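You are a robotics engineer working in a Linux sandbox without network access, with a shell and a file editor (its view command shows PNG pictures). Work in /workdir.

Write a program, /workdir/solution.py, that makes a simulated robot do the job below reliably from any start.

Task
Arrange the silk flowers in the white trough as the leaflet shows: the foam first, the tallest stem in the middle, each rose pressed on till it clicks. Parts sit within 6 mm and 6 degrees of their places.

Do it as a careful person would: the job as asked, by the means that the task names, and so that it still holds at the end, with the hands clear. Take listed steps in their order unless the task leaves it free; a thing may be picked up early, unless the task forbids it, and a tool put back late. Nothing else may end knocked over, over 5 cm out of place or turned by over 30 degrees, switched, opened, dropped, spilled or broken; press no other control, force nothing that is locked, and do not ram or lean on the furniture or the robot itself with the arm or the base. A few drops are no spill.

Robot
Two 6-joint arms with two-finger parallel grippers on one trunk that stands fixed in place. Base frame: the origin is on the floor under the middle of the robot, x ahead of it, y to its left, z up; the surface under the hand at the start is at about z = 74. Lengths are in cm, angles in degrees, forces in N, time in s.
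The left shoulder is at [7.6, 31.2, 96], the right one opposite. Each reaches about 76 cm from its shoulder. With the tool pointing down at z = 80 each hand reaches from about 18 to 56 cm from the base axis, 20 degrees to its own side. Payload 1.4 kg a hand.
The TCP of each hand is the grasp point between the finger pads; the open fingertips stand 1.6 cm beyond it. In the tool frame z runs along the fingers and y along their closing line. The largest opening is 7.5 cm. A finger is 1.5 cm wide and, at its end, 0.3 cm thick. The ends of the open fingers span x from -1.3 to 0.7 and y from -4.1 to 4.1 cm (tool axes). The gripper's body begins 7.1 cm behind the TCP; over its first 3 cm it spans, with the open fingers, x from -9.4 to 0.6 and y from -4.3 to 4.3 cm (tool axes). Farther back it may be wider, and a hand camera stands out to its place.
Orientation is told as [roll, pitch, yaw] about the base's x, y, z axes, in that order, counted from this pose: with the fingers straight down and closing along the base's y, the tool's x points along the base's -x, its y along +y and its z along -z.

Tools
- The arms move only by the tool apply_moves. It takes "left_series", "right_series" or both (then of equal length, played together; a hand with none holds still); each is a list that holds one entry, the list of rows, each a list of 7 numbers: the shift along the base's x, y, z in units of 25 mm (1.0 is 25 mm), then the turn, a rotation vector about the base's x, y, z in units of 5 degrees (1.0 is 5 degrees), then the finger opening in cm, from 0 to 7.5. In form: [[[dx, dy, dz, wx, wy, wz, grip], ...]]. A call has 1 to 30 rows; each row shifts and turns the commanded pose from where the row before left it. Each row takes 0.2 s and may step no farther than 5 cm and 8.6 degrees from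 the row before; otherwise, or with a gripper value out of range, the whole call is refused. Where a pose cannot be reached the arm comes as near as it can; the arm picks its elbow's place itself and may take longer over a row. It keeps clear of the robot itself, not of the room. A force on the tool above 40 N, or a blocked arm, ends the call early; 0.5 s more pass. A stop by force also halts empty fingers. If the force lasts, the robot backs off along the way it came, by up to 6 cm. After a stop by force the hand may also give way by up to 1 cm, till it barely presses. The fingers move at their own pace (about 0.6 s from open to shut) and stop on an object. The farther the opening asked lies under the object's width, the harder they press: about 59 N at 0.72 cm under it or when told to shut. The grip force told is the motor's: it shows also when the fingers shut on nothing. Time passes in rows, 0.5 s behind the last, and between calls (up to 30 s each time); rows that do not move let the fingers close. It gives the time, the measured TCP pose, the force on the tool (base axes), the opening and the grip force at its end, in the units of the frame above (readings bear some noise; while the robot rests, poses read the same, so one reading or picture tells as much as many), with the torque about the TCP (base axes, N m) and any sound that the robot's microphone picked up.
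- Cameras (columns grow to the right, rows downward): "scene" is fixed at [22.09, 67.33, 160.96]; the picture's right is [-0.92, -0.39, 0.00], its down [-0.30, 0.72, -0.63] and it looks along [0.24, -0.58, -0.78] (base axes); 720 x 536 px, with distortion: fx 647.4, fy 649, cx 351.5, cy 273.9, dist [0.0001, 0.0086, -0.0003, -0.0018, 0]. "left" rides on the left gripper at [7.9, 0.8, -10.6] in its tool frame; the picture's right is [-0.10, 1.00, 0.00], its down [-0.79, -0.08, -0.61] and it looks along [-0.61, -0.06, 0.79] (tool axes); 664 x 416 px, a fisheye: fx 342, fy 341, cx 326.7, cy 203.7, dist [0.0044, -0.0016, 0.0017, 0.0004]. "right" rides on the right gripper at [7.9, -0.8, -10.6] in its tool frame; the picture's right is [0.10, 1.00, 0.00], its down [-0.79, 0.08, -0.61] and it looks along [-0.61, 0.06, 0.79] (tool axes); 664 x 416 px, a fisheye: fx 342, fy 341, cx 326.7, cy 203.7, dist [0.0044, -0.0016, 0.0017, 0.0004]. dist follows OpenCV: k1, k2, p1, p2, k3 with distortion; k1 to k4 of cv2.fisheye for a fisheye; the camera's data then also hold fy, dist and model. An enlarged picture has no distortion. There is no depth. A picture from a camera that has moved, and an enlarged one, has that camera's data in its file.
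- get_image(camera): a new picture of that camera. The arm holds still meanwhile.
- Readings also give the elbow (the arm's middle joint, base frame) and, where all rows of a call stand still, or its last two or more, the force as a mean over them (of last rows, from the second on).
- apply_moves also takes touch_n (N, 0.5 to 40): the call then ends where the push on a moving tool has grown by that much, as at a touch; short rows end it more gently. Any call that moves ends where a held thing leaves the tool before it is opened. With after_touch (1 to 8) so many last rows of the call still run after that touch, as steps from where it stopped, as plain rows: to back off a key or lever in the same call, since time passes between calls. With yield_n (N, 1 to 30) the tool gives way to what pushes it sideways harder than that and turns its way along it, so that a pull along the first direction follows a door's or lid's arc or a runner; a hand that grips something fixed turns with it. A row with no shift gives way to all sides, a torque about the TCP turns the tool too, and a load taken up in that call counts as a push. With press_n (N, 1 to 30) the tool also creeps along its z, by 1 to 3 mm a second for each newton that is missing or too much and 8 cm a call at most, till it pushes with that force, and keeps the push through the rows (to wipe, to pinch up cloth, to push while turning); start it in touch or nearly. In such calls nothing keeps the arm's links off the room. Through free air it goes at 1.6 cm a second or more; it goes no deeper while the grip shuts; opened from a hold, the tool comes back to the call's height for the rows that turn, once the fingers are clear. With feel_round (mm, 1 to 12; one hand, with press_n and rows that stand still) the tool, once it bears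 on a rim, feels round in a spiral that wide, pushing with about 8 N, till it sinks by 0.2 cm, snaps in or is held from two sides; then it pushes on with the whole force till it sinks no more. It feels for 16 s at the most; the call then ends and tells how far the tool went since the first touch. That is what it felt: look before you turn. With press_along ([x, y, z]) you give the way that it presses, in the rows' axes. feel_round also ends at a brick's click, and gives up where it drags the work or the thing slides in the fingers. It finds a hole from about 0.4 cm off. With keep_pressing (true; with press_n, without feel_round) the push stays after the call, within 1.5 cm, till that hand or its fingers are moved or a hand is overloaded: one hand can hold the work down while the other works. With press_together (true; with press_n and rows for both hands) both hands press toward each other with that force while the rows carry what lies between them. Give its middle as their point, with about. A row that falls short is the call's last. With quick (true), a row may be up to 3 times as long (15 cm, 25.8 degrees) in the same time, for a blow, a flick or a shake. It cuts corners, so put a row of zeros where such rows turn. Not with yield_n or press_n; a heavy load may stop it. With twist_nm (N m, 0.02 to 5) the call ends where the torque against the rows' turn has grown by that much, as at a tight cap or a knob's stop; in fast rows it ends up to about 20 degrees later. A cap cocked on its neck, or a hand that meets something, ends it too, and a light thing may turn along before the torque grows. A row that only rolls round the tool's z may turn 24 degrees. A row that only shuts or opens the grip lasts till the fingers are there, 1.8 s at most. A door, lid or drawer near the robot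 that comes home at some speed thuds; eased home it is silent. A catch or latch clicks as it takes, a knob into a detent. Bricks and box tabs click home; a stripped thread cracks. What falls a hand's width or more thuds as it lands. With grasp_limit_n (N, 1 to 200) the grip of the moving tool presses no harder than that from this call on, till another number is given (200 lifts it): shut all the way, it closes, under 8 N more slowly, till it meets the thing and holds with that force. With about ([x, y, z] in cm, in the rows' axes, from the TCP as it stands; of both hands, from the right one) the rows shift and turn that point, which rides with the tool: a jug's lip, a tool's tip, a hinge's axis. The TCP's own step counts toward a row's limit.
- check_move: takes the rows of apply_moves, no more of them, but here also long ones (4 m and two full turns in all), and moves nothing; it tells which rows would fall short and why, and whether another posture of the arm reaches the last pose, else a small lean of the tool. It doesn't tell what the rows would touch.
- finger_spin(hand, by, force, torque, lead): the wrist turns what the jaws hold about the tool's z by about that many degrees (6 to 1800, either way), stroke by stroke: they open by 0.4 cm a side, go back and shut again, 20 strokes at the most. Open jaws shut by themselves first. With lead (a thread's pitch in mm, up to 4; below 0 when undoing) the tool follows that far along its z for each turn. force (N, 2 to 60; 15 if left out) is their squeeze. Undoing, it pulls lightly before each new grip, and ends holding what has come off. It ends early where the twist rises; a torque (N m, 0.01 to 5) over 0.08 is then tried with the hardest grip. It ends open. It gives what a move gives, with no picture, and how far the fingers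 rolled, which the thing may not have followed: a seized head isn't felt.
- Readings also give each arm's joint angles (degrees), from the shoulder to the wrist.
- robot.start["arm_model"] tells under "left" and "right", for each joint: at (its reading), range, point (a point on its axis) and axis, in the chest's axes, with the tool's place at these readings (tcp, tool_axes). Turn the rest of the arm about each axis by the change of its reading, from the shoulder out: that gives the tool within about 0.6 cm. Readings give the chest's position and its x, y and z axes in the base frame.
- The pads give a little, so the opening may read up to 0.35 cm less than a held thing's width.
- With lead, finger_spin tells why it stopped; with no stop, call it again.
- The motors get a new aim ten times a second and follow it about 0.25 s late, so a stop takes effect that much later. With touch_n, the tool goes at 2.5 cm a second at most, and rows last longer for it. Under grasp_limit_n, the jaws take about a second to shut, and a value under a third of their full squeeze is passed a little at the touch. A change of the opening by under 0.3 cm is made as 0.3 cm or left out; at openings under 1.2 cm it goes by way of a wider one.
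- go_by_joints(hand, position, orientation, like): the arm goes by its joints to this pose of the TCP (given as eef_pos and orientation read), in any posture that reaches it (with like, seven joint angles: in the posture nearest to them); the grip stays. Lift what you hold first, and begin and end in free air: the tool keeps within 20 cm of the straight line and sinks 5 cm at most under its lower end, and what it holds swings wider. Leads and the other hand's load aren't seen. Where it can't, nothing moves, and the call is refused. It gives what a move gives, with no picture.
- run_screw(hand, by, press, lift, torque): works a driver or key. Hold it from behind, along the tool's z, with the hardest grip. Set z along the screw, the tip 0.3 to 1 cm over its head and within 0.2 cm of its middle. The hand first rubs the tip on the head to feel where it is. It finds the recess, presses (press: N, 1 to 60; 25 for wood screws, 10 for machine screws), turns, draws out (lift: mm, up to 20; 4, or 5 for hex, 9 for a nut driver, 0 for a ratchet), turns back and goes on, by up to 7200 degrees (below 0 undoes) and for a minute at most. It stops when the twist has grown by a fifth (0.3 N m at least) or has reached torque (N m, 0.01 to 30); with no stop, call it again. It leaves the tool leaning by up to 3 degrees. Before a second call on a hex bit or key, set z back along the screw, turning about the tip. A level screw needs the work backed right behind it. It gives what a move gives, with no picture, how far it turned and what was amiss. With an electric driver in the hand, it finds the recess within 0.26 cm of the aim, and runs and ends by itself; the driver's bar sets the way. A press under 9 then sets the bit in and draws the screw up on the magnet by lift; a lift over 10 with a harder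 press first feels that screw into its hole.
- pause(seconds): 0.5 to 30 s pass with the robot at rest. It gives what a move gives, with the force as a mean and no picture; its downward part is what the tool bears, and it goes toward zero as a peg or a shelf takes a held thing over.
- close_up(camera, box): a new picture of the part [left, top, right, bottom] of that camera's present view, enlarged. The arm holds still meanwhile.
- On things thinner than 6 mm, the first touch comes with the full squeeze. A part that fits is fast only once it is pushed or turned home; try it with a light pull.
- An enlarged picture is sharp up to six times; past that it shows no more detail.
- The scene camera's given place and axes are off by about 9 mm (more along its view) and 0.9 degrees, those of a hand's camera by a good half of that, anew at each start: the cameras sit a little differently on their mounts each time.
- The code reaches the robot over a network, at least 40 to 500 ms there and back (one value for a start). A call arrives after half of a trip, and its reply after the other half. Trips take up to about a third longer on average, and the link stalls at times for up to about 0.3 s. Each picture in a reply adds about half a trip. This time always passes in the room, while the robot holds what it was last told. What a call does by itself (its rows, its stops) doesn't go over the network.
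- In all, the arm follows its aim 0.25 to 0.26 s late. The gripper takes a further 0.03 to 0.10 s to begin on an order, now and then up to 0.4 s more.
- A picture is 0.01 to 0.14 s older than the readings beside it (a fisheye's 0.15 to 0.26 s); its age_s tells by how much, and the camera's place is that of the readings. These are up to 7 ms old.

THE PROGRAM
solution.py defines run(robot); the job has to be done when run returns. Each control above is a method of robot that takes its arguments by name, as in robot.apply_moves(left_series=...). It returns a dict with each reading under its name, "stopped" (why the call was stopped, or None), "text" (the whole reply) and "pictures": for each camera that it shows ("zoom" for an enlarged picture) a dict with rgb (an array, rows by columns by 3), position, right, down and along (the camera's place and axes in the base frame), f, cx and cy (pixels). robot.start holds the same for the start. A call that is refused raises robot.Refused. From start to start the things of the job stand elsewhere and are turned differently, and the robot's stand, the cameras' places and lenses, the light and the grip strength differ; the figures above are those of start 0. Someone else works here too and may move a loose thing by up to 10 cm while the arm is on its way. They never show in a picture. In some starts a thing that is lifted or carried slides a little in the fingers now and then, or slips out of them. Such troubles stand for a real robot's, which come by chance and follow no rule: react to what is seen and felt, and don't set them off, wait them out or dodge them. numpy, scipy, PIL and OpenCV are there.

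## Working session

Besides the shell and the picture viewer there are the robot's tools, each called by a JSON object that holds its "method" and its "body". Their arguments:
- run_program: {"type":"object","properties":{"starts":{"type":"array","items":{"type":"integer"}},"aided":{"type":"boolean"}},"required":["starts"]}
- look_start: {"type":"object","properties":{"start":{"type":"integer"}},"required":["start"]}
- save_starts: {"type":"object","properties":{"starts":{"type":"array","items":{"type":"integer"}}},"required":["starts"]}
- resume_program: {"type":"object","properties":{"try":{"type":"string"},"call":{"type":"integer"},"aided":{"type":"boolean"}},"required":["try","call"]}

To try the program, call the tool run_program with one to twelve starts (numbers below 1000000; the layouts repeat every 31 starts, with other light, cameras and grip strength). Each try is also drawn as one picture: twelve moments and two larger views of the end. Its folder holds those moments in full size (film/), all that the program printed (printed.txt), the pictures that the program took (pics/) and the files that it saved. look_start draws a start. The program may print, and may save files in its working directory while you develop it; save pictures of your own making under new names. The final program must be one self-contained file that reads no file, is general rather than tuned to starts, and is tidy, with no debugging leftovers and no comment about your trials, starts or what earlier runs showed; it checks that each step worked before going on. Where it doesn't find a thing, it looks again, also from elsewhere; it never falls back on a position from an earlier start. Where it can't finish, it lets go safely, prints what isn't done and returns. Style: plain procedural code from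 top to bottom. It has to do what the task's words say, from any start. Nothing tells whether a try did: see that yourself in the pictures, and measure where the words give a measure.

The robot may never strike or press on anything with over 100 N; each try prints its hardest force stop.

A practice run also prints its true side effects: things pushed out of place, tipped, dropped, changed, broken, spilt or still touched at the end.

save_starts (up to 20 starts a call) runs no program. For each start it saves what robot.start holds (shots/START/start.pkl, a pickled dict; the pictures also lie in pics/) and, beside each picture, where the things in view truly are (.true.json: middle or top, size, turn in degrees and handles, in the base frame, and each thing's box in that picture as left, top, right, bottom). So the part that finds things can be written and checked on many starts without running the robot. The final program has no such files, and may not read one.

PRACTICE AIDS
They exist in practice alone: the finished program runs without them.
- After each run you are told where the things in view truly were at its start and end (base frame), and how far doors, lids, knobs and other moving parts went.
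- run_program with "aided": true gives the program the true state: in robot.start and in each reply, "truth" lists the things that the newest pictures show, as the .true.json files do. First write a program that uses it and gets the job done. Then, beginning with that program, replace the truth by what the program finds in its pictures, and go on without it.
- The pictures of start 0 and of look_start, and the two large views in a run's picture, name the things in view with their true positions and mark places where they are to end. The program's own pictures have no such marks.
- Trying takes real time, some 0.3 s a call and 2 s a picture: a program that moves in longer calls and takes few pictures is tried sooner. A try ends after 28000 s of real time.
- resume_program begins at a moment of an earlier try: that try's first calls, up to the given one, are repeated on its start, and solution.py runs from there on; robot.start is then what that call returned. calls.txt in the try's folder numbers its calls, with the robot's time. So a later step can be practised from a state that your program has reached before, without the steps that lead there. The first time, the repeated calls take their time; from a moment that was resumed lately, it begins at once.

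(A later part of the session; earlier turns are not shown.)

View /workdir/tmp/m0.png

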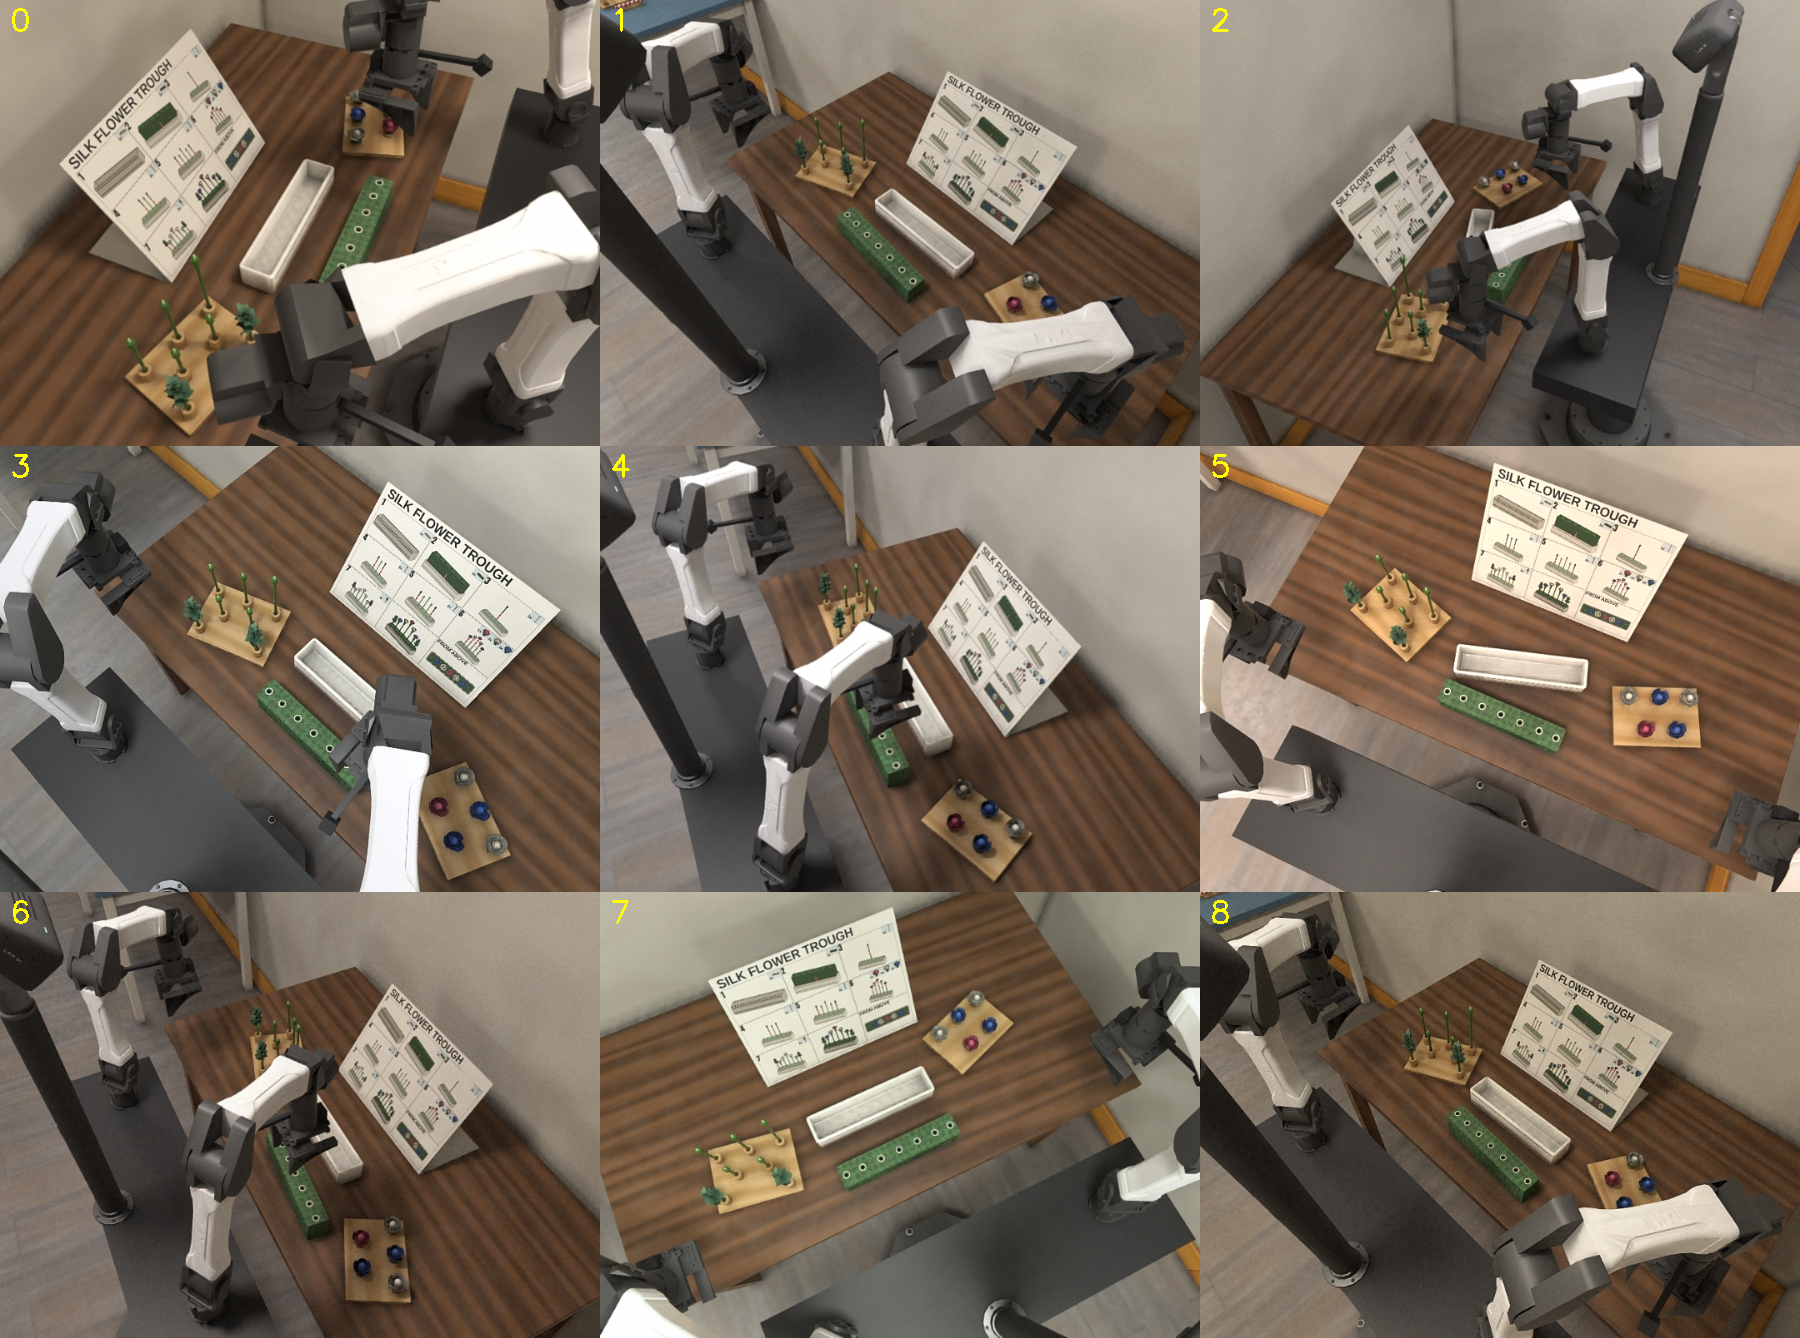

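View /workdir/tmp/m1.png

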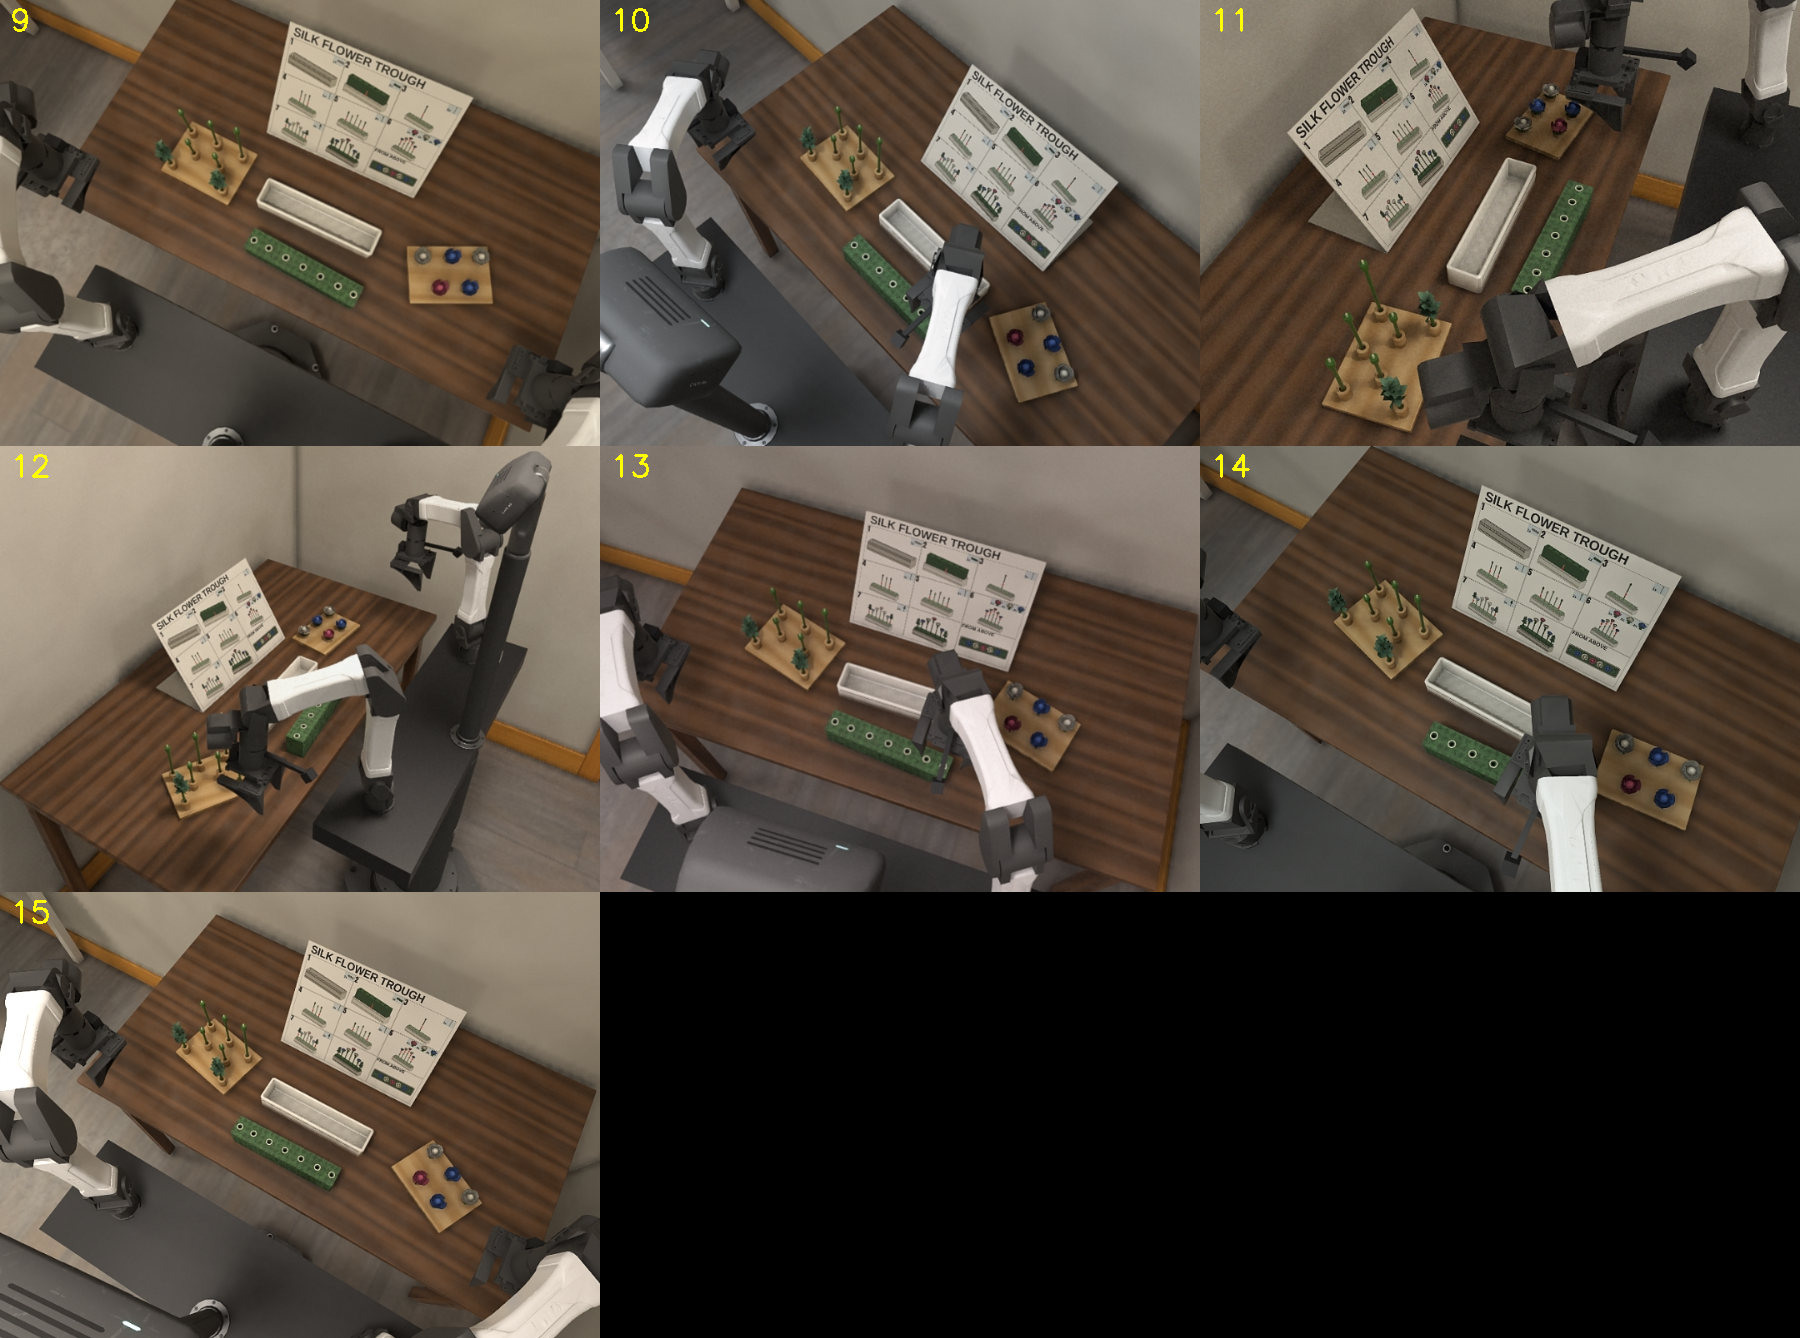

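```bash
cd /workdir; cat > solution.py <<'E'
import numpy as np, pickle
def proj(p,X):
    d=np.array(X)-p['position']
    return p['cx']+p['f']*d@p['right']/(d@p['along']), p['cy']+p['f']*d@p['down']/(d@p['along'])
def run(robot):
    p=robot.start['pictures']['scene']
    T={t['name']:t for t in robot.start['truth']['things']} if isinstance(robot.start['truth'],dict) else {t['name']:t for t in robot.start['truth']}
    print(type(robot.start['truth']), list(T))
    print([m for m in dir(robot) if not m.startswith('_')])
    for b in ([320,10,600,240],[330,130,470,230],[420,140,560,240],[440,70,580,170],[330,20,480,140]):
        r=robot.close_up(camera='scene',box=b)
    print(r['text'],r.keys(),{k:v for k,v in r['pictures']['zoom'].items() if k!='rgb'},r['pictures']['zoom']['rgb'].shape)
    for n in ['stem stand','flower head stand','foam block','white trough']:
        b=T[n]['box']
        robot.close_up(camera='scene',box=[b[0]-10,b[1]-30,b[2]+10,b[3]+5])
E
```

```text
(no output)
```

{"method": "run_program", "body": {"starts": [5], "aided": true}}

```text
start 5: the program crashed; ended at 2 s after 5 calls; force stops 0; side effects: none; picture: runs/004_start5/film.png
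truly, at the start (base frame, cm): white trough middle [49.1, 4.4, 76.9], turned -74.0 degrees; foam block middle [36.7, 4.1, 77.3], turned -90.0 degrees; short stem middle [51.6, 41.0, 80.7], turned -109.0 degrees; medium stem middle [57.3, 43.0, 82.5], turned -109.0 degrees; tall stem middle [52.9, 28.6, 84.3], turned -109.0 degrees; medium stem middle [55.3, 35.7, 82.5], turned -109.0 degrees; short stem middle [49.1, 33.9, 80.7], turned -109.0 degrees; leaf sprig middle [48.2, 46.2, 81.8], turned -109.0 degrees; leaf sprig middle [43.3, 32.1, 81.8], turned -109.0 degrees; blue silk rose middle [49.7, -33.6, 77.4], turned -68.0 degrees; white silk rose middle [58.0, -34.0, 77.4], turned -68.0 degrees; pink silk rose middle [47.1, -27.1, 77.4], turned -68.0 degrees; white silk rose middle [52.8, -21.0, 77.4], turned -68.0 degrees; blue silk rose middle [55.4, -27.5, 77.4], turned -68.0 degrees; flower head stand middle [51.7, -29.0, 75.1], turned -68.0 degrees; stem stand middle [50.8, 37.3, 76.1], turned -109.0 degrees
truly, at the end (base frame, cm): white trough middle [49.1, 4.4, 76.9], turned -74.0 degrees; foam block middle [36.7, 4.1, 77.3], turned -90.0 degrees; short stem middle [51.6, 41.0, 80.7], turned -109.0 degrees; medium stem middle [57.3, 43.0, 82.5], turned -109.0 degrees; tall stem middle [52.9, 28.6, 84.3], turned -109.0 degrees; medium stem middle [55.3, 35.7, 82.5], turned -109.0 degrees; short stem middle [49.1, 33.9, 80.7], turned -109.0 degrees; leaf sprig middle [48.2, 46.2, 81.8], turned -109.0 degrees; leaf sprig middle [43.3, 32.1, 81.8], turned -109.0 degrees; blue silk rose middle [49.7, -33.6, 77.4], turned -68.0 degrees; white silk rose middle [58.0, -34.0, 77.4], turned -68.0 degrees; pink silk rose middle [47.1, -27.1, 77.4], turned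 -68.0 degrees; white silk rose middle [52.8, -21.0, 77.4], turned -68.0 degrees; blue silk rose middle [55.4, -27.5, 77.4], turned -68.0 degrees; flower head stand middle [51.7, -29.0, 75.1], turned -68.0 degrees; stem stand middle [50.8, 37.3, 76.1], turned -109.0 degrees
<class 'list'> ['white trough', 'foam block', 'short stem', 'medium stem', 'tall stem', 'leaf sprig', 'blue silk rose', 'white silk rose', 'pink silk rose', 'flower head stand', 'stem stand']
['Refused', 'start']
4.51 times; it has an f, cx and cy of its own dict_keys(['stopped', 'text', '4.51 times; it has an f, cx and cy of its own', 'truth', 'pictures']) {'position': array([ 21.75,  -2.47, 185.03]), 'right': array([ 0.4105, -0.9119,  0.    ]), 'down': array([-0.886 , -0.3989, -0.2363]), 'along': array([ 0.2155,  0.097 , -0.9717]), 'f': 2524.6, 'cx': 117.8, 'cy': 1142.0, 'age_s': 0.111} (540, 720, 3)
Traceback (most recent call last):
  File "solution.py", line 14, in run
    b=T[n]['box']
      ~~~~^^^^^^^
KeyError: 'box'
```

```bash
cd /workdir; ls runs/004_start5 runs/004_start5/pics; cat runs/004_start5/calls.txt; cat > tmp/mk.py <<'E'
import sys,cv2,numpy as np
out=sys.argv[1]; n=int(sys.argv[2]); sc=float(sys.argv[3])
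ims=[cv2.imread(f) for f in sys.argv[4:]]
ims=[cv2.resize(i,None,fx=sc,fy=sc,interpolation=cv2.INTER_AREA if sc<1 else cv2.INTER_CUBIC) for i in ims]
H=max(i.shape[0] for i in ims);W=max(i.shape[1] for i in ims)
rows=(len(ims)+n-1)//n
M=np.zeros((rows*H,n*W,3),np.uint8)
for k,i in enumerate(ims):
    M[k//n*H:k//n*H+i.shape[0],k%n*W:k%n*W+i.shape[1]]=i
    cv2.putText(M,sys.argv[4+k].split('/')[-1][:-4],(k%n*W+3,k//n*H+14),0,.45,(0,255,255),1)
cv2.imwrite(out,M)
E
python3 tmp/mk.py tmp/a.png 2 1 $(ls runs/004_start5/pics/*zoom*.png | tail -4)
```

```text
runs/004_start5:
calls.txt
film
film.png
pics
printed.txt
solution.py

runs/004_start5/pics:
000_left.json
000_left.png
000_right.json
000_right.png
000_scene.json
000_scene.png
001_zoom.json
001_zoom.png
002_zoom.json
002_zoom.png
003_zoom.json
003_zoom.png
004_zoom.json
004_zoom.png
005_zoom.json
005_zoom.png
1 0.1 s close_up
2 0.5 s close_up
3 0.8 s close_up
4 1.1 s close_up
5 1.4 s close_up
```

View /workdir/tmp/a.png

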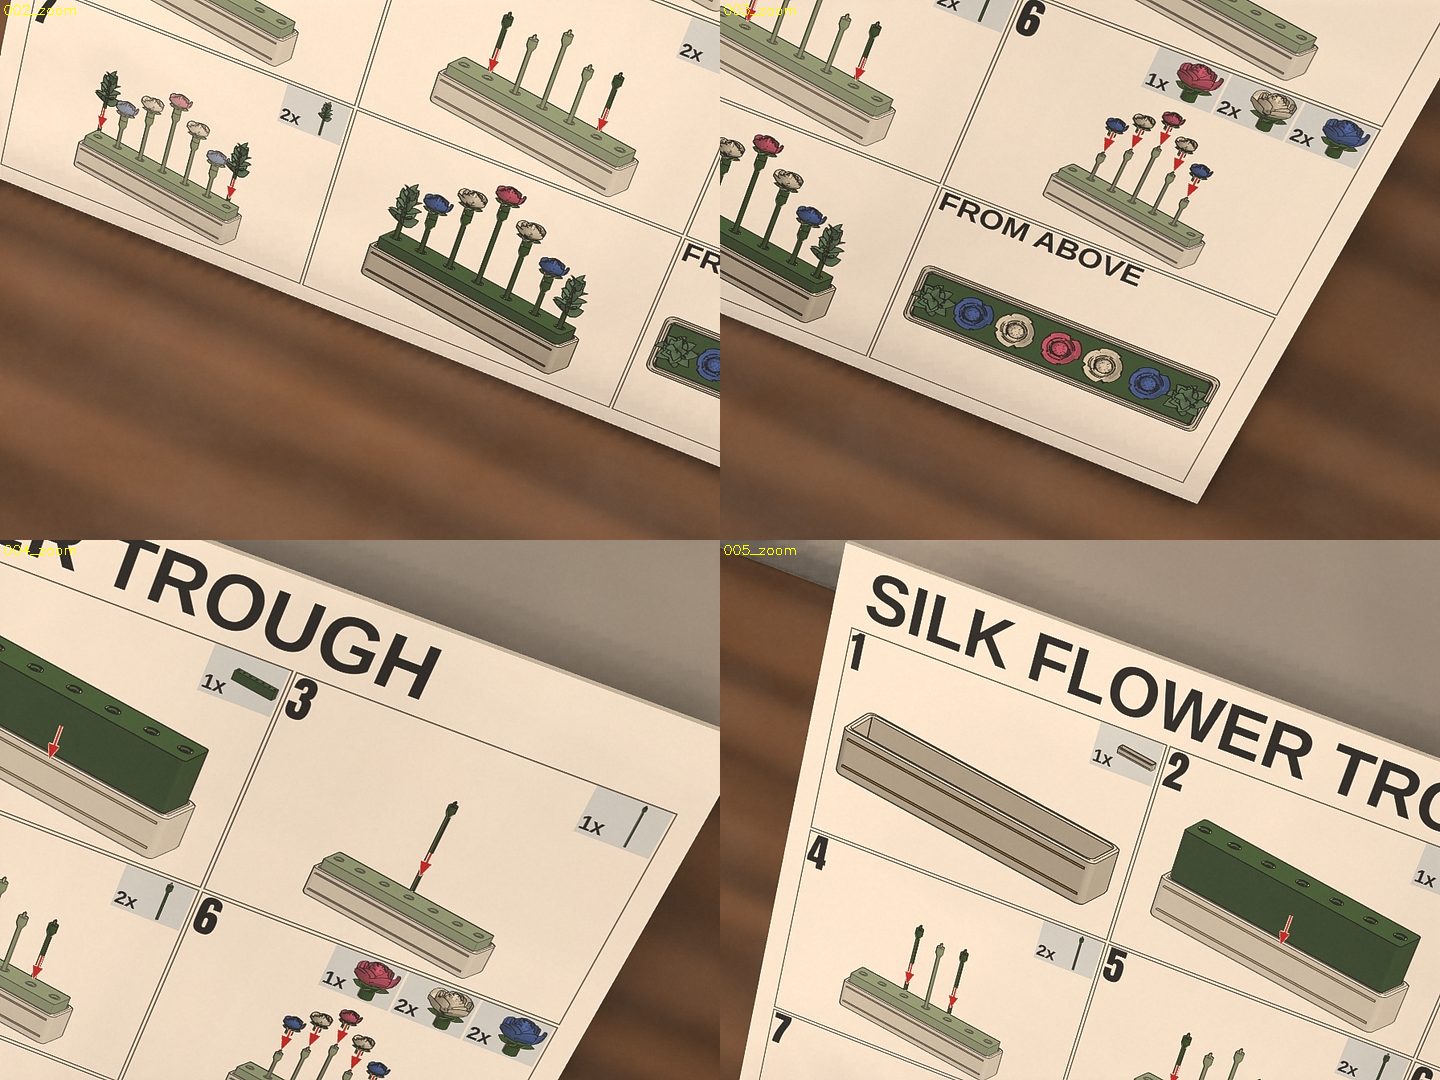

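```bash
cd /workdir; cat > solution.py <<'E'
import numpy as np, pickle
def proj(p,X):
    d=np.array(X)-p['position']
    return p['cx']+p['f']*d@p['right']/(d@p['along']), p['cy']+p['f']*d@p['down']/(d@p['along'])
def run(robot):
    p=robot.start['pictures']['scene']
    T={t['name']:t for t in robot.start['truth']}
    for n,w in [('stem stand',100),('tall stem',60),('leaf sprig',60),('flower head stand',60),('foam block',60),('white trough',90)]:
        u,v=proj(p,T[n]['centre'])
        robot.close_up(camera='scene',box=[int(u-w),int(v-w*.75),int(u+w),int(v+w*.75)])
    for b in ([230,250,350,390],):
        r=robot.close_up(camera='left',box=b)
        print({k:v for k,v in r['pictures']['zoom'].items() if k!='rgb'},r['pictures']['zoom']['rgb'].shape)
    for b in ([80,110,200,240],):
        r=robot.close_up(camera='right',box=b)
        print({k:v for k,v in r['pictures']['zoom'].items() if k!='rgb'},r['pictures']['zoom']['rgb'].shape)
E
```

```text
(no output)
```

{"method": "run_program", "body": {"starts": [0], "aided": true}}

```text
start 0: the program ran to its end; ended at 2 s after 8 calls; force stops 0; side effects: none; picture: runs/005_start0/film.png
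truly, at the start (base frame, cm): white trough middle [50.7, 4.6, 76.9], turned -91.0 degrees; foam block middle [36.7, 4.1, 77.3], turned -90.0 degrees; short stem middle [54.1, 40.8, 80.7], turned -105.0 degrees; medium stem middle [59.7, 43.1, 82.5], turned -106.0 degrees; tall stem middle [56.2, 28.5, 84.3], turned -106.0 degrees; medium stem middle [58.1, 35.8, 82.5], turned -106.0 degrees; short stem middle [52.1, 33.6, 80.7], turned -105.0 degrees; leaf sprig middle [50.5, 45.8, 81.8], turned -105.0 degrees; leaf sprig middle [46.5, 31.4, 81.8], turned -105.0 degrees; blue silk rose middle [42.4, -36.1, 77.4], turned -73.0 degrees; white silk rose middle [50.6, -37.3, 77.4], turned -73.0 degrees; pink silk rose middle [40.3, -29.4, 77.4], turned -73.0 degrees; white silk rose middle [46.5, -23.9, 77.4], turned -73.0 degrees; blue silk rose middle [48.5, -30.6, 77.4], turned -73.0 degrees; flower head stand middle [44.7, -31.8, 75.1], turned -73.0 degrees; stem stand middle [53.6, 37.0, 76.1], turned -105.0 degrees
truly, at the end (base frame, cm): white trough middle [50.7, 4.6, 76.9], turned -91.0 degrees; foam block middle [36.7, 4.1, 77.3], turned -90.0 degrees; short stem middle [54.1, 40.8, 80.7], turned -105.0 degrees; medium stem middle [59.7, 43.1, 82.5], turned -106.0 degrees; tall stem middle [56.2, 28.5, 84.3], turned -106.0 degrees; medium stem middle [58.1, 35.8, 82.5], turned -106.0 degrees; short stem middle [52.1, 33.6, 80.7], turned -105.0 degrees; leaf sprig middle [50.5, 45.8, 81.8], turned -105.0 degrees; leaf sprig middle [46.5, 31.4, 81.8], turned -105.0 degrees; blue silk rose middle [42.4, -36.1, 77.4], turned -73.0 degrees; white silk rose middle [50.6, -37.3, 77.4], turned -73.0 degrees; pink silk rose middle [40.3, -29.4, 77.4], turned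 -73.0 degrees; white silk rose middle [46.5, -23.9, 77.4], turned -73.0 degrees; blue silk rose middle [48.5, -30.6, 77.4], turned -73.0 degrees; flower head stand middle [44.7, -31.8, 75.1], turned -73.0 degrees; stem stand middle [53.6, 37.0, 76.1], turned -105.0 degrees
{'position': array([ 16.89,  48.64, 108.33]), 'right': array([0.0948, 0.9954, 0.0144]), 'down': array([ 0.7841, -0.0835,  0.615 ]), 'along': array([ 0.6133, -0.0471, -0.7884]), 'f': 1356.0, 'cx': 500.0, 'cy': -185.5, 'age_s': 0.194} (664, 664, 3)
{'position': array([ 23.8 , -11.25, 108.39]), 'right': array([-0.0989,  0.9949,  0.0169]), 'down': array([0.7814, 0.0672, 0.6204]), 'along': array([ 0.6161,  0.0746, -0.7841]), 'f': 1284.6, 'cx': 1163.7, 'cy': 470.2, 'age_s': 0.227} (664, 664, 3)
```

```bash
cd /workdir; python3 tmp/mk.py tmp/a.png 3 0.9 $(ls runs/005_start0/pics/00[1234678]*zoom*.png)
```

```text
(no output)
```

View /workdir/tmp/a.png

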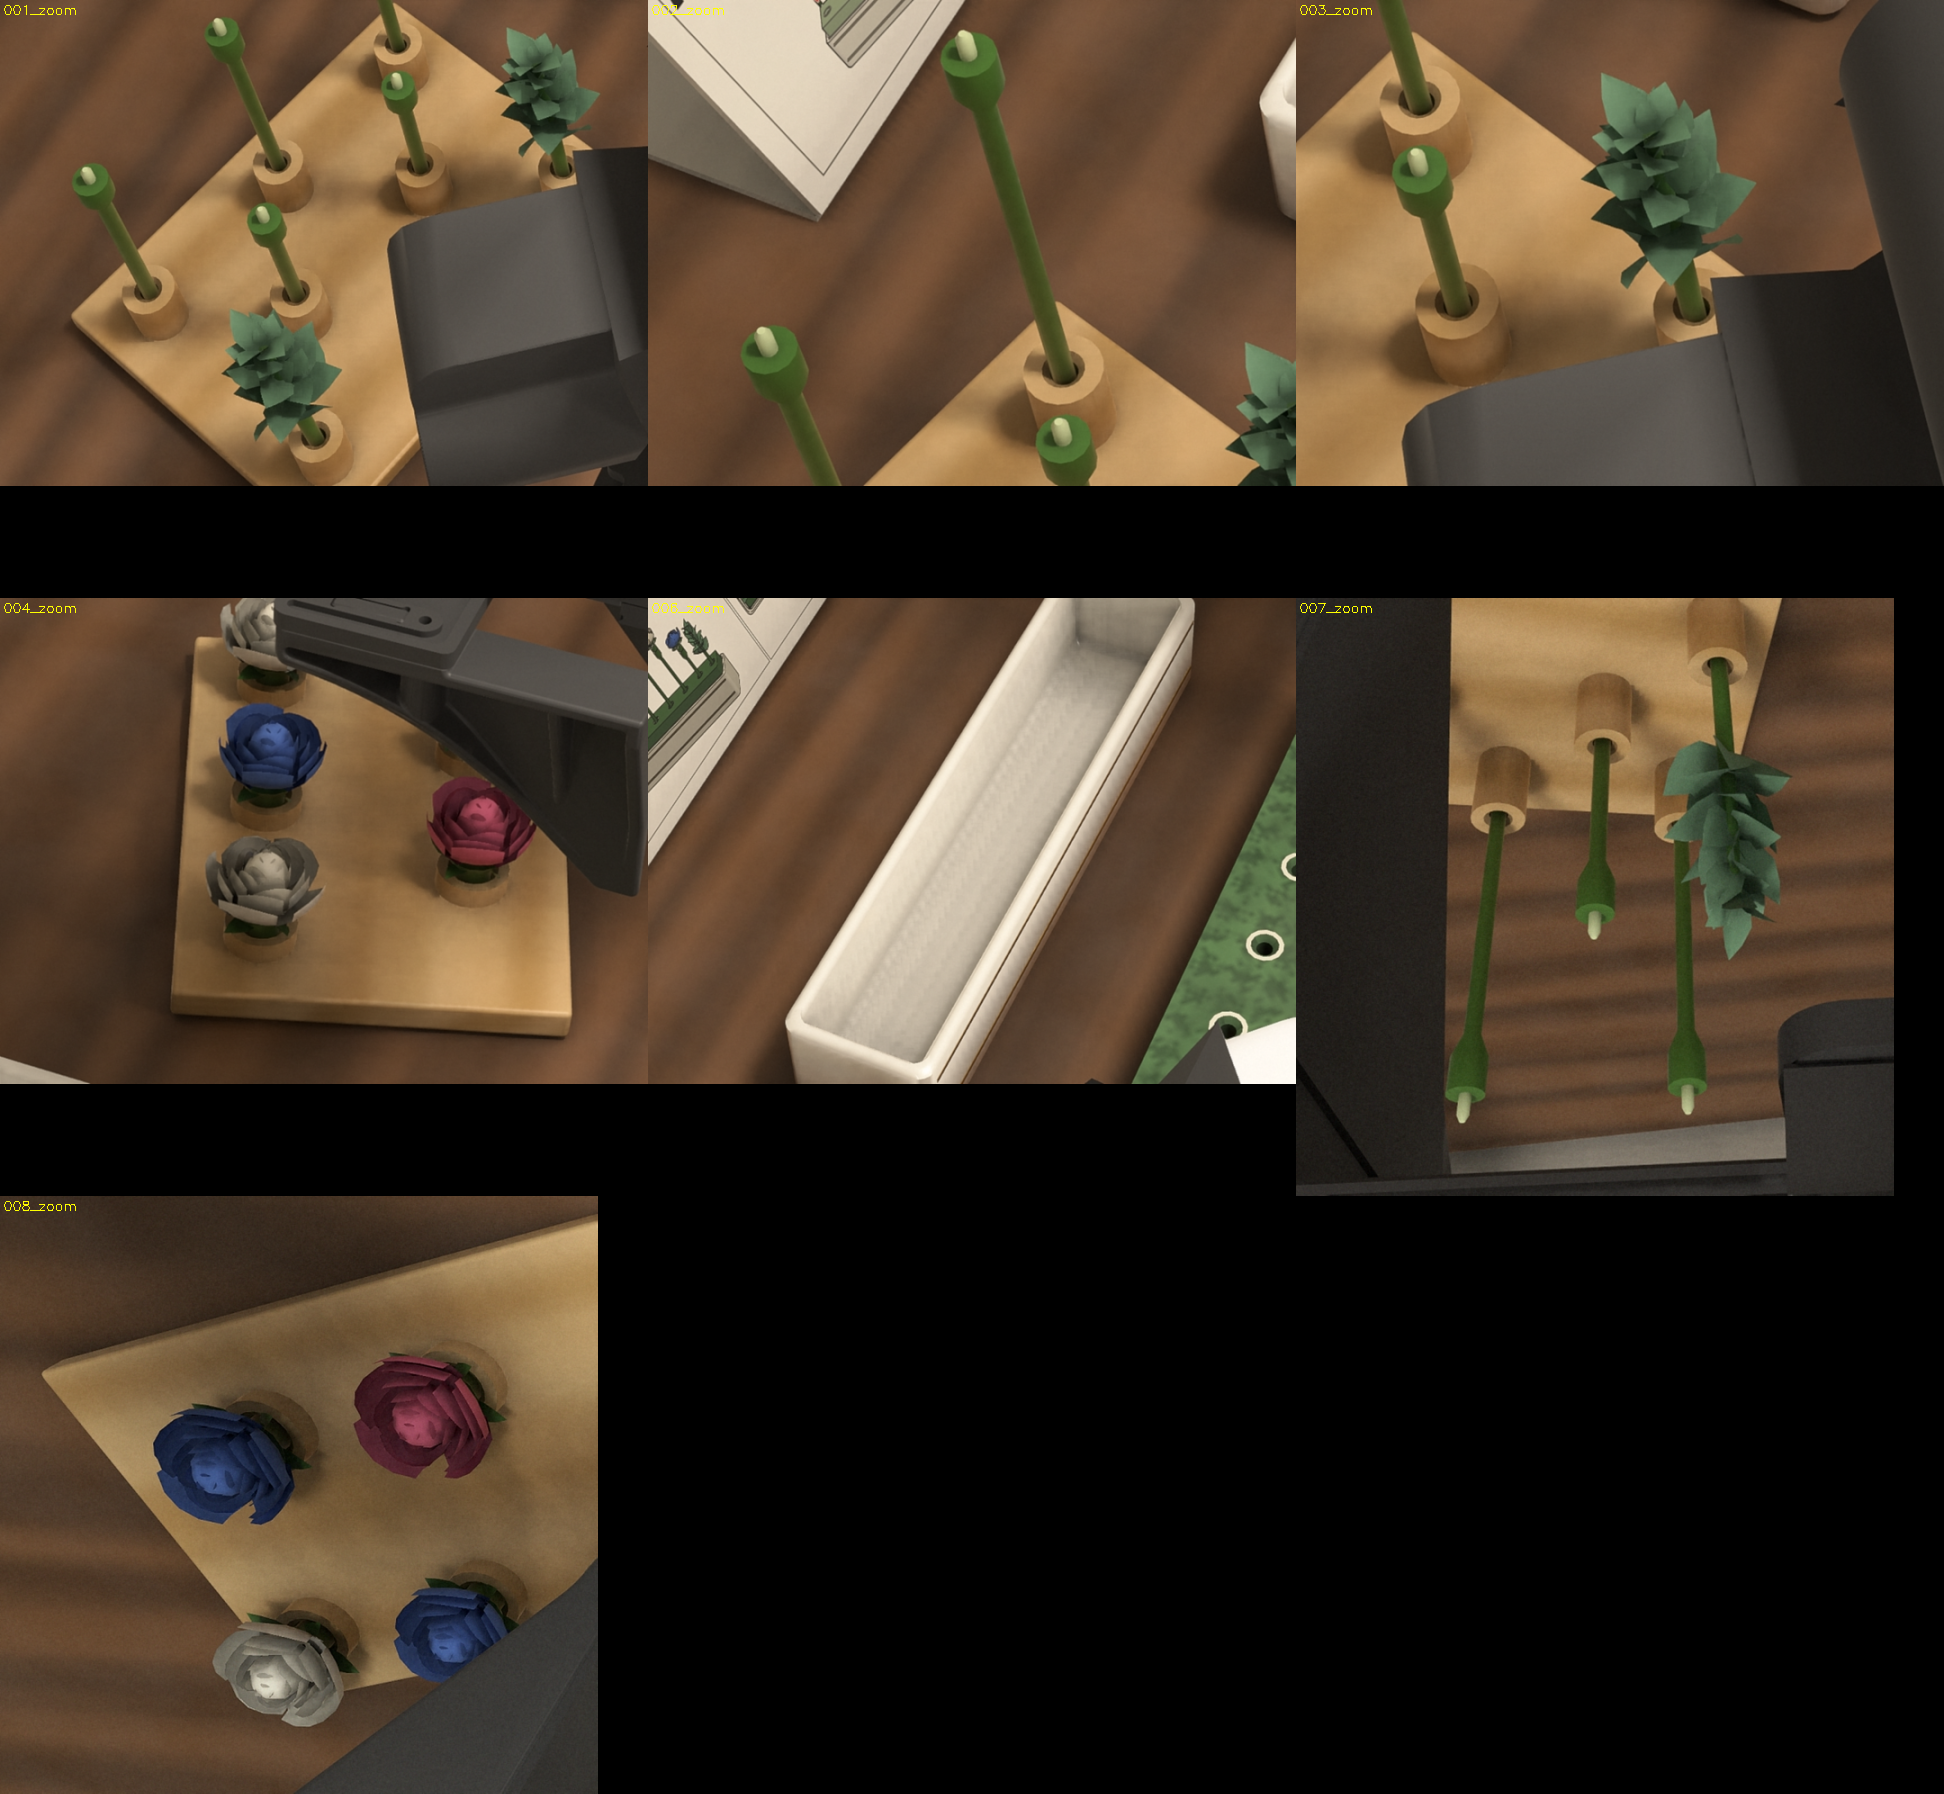

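View /workdir/runs/005_start0/film.png

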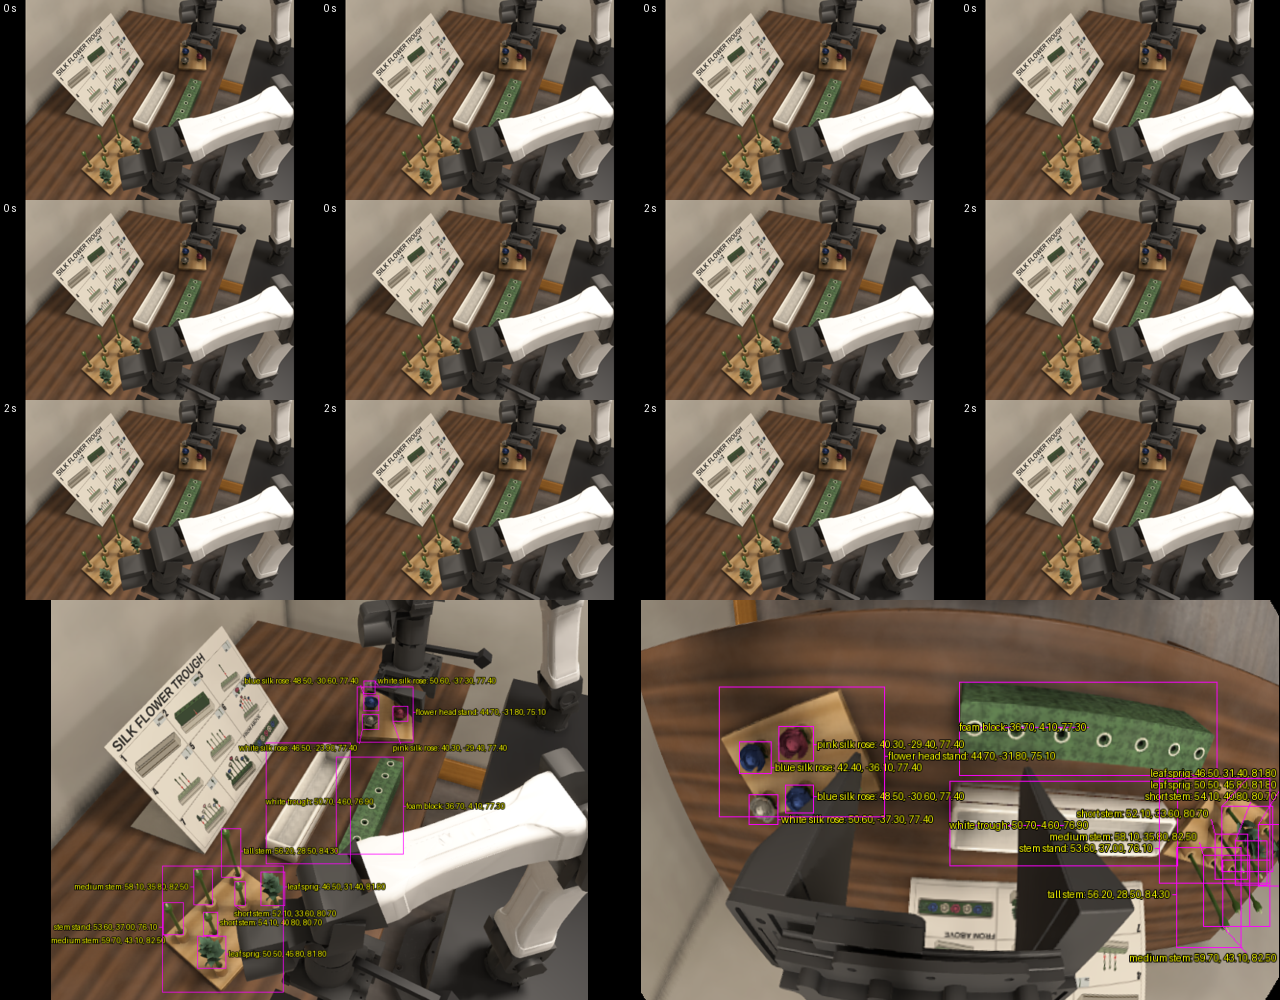

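```bash
cd /workdir; mkdir -p dev; cat > dev/kin.py <<'E'
import numpy as np, pickle
from scipy.spatial.transform import Rotation as Rot
from scipy.optimize import least_squares
R0=np.diag([-1.,1,-1])
def fk(m,q,allp=False):
    R=np.eye(3);t=np.zeros(3);pts=[]
    for i in range(7):
        a=np.array(m['axis'][i]);p=np.array(m['point'][i])
        pts.append(R@p+t+[0,0,96])
        if not a.any(): continue
        Ri=Rot.from_rotvec(a/np.linalg.norm(a)*np.radians(q[i]-m['at'][i])).as_matrix()
        t=t+R@(p-Ri@p);R=R@Ri
    if allp: return np.array(pts)
    return R@np.array(m['tcp'])+t+[0,0,96],R@np.array(m['tool_axes']).T
def tool(az,tilt):
    return Rot.from_euler('z',az,degrees=True).as_matrix()@Rot.from_euler('y',-tilt,degrees=True).as_matrix()@R0
def ik(m,p,R,q0=None):
    idx=[0,1,3,4,5,6]
    lo=np.array(m['range'])[idx,0];hi=np.array(m['range'])[idx,1]
    def full(x):
        q=np.zeros(7);q[idx]=x;return q
    def f(x):
        P,Q=fk(m,full(x));return np.r_[P-p,20*Rot.from_matrix(Q@R.T).as_rotvec()]
    s=least_squares(f,np.array(q0 if q0 is not None else [0,30,0,80,30,90,0.])[idx],bounds=(lo,hi))
    return full(s.x),np.linalg.norm(s.fun)
if __name__=='__main__':
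    np.set_printoptions(precision=1,suppress=True,linewidth=200)
    M=pickle.load(open('shots/0/start.pkl','rb'))['arm_model']
    print(fk(M['left'],[0,0,0,90,0,90,0],True),fk(M['left'],[0,0,0,90,0,90,0]))
    for h,p in [('left',(49.7,4.1,100)),('left',(49.7,-8.5,93)),('left',(60,43,93)),('left',(41,40,81)),('right',(49.7,12.5,92)),('right',(49.7,4.1,100)),('right',(40,-29,77)),('right',(62,-29,77))]:
        b=(6,30 if h=='left' else -30)
        az=np.degrees(np.arctan2(p[1]-b[1],p[0]-b[0]))
        print(h,p,round(az))
        for t in (0,15,30,45,60,90):
            q,e=ik(M[h],np.array(p),tool(az,t)); print('    ',t,q if e<.05 else 'no')
E
python3 dev/kin.py
cat > solution.py <<'E'
import numpy as np, os, time
def run(robot):
    print(os.getcwd(), os.listdir('.'))
    def show(r,t0): print(round(time.time()-t0,1),r['time_s'],r['left_eef_pos'],r['left_orientation'],r['left_force'],r['left_joint angles'],list(r.get('pictures',{})))
    t0=time.time()
    r=robot.apply_moves(left_series=[[[0,0,0,0,0,0,7.5]]]); print(r['text']); show(r,t0)
    t0=time.time();r=robot.apply_moves(left_series=[[[1,-1,0,0,-1,-1,7.5]]*6]); show(r,t0)
    for k in range(2):
        t0=time.time();r=robot.pause(seconds=1); show(r,t0)
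    for ax in range(3):
      for s in (1,-1):
        print(ax,s)
        for k in range(5):
            row=[0,0,0,0,0,0,7.5]; row[ax]=s*0.08
            t0=time.time();r=robot.apply_moves(left_series=[[row]]); show(r,t0)
    r=robot.check_move(left_series=[[[10,0,0,0,0,0,7.5]]]); print(r['text'])
E
```

```text
[[  6.   30.   91.9]
 [  8.   30.   96. ]
 [  8.   30.   96. ]
 [  8.   30.  122.4]
 [ 32.5  30.  128.4]
 [ 39.9  30.  132.3]
 [ 43.4  30.  128.4]] (array([ 56.5,  30. , 124. ]), array([[ 0., -0.,  1.],
       [ 0.,  1.,  0.],
       [-1.,  0., -0.]]))
left (49.7, 4.1, 100) -31
     0 no
     15 no
     30 [30.7 37.6  0.  52.1 60.2 90.   0. ]
     45 [30.7 21.5  0.  83.2 30.2 90.   0. ]
     60 [ 30.7  12.4   0.  105.    2.6  90.    0. ]
     90 [ 30.7  13.9   0.  132.9 -56.8  90.    0. ]
left (49.7, -8.5, 93) -41
     0 no
     15 no
     30 no
     45 [41.4 40.9  0.  69.3 24.8 90.   0. ]
     60 [41.4 32.6  0.  93.1 -5.7 90.   0. ]
     90 [ 41.4  37.8   0.  116.5 -64.3  90.    0. ]
left (60, 43, 93) 14
     0 no
     15 no
     30 [-13.5  50.3   0.   46.3  53.4  90.    0. ]
     45 [-13.5  34.3   0.   80.2  20.5  90.    0. ]
     60 [-13.5  27.2   0.  101.5  -8.7  90.    0. ]
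     90 [-13.5  34.    0.  124.  -68.   90.    0. ]
left (41, 40, 81) 16
     0 [-15.9  38.5   0.   92.8  48.8  90.    0. ]
     15 [-15.9  26.2   0.  112.1  26.6  90.    0. ]
     30 [-15.9  17.1   0.  129.7   3.2  90.    0. ]
     45 [-15.9  13.1   0.  145.5 -23.5  90.    0. ]
     60 [-15.9  18.8   0.  158.2 -57.   90.    0. ]
     90 no
right (49.7, 12.5, 92) 44
     0 no
     15 no
     30 no
     45 [44.2 48.9  0.  57.8 28.4 90.   0. ]
     60 [44.2 39.1  0.  84.7 -3.8 90.   0. ]
     90 [ 44.2  43.3   0.  108.6 -62.   90.    0. ]
right (49.7, 4.1, 100) 38
     0 no
     15 no
     30 no
     45 [38.  33.1  0.  66.2 35.7 90.   0. ]
     60 [38.  22.3  0.  92.   5.7 90.   0. ]
     90 [ 38.   22.1   0.  121.2 -53.3  90.    0. ]
right (40, -29, 77) 2
     0 [  1.7  38.8   0.  103.   38.2  90.   -0. ]
     15 [  1.7  27.9   0.  121.3  15.8  90.   -0. ]
     30 [  1.7  20.8   0.  138.   -8.8  90.   -0. ]
     45 [  1.7  20.6   0.  152.6 -38.2  90.   -0. ]
     60 [  1.7  33.5   0.  162.9 -76.4  90.   -0. ]
     90 no
right (62, -29, 77) 1
     0 no
     15 no
     30 [ 1.  58.6  0.  67.9 23.5 90.   0. ]
     45 [ 1.  50.5  0.  91.7 -7.2 90.   0. ]
     60 [  1.   50.    0.  106.8 -36.8  90.    0. ]
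     90 no
```

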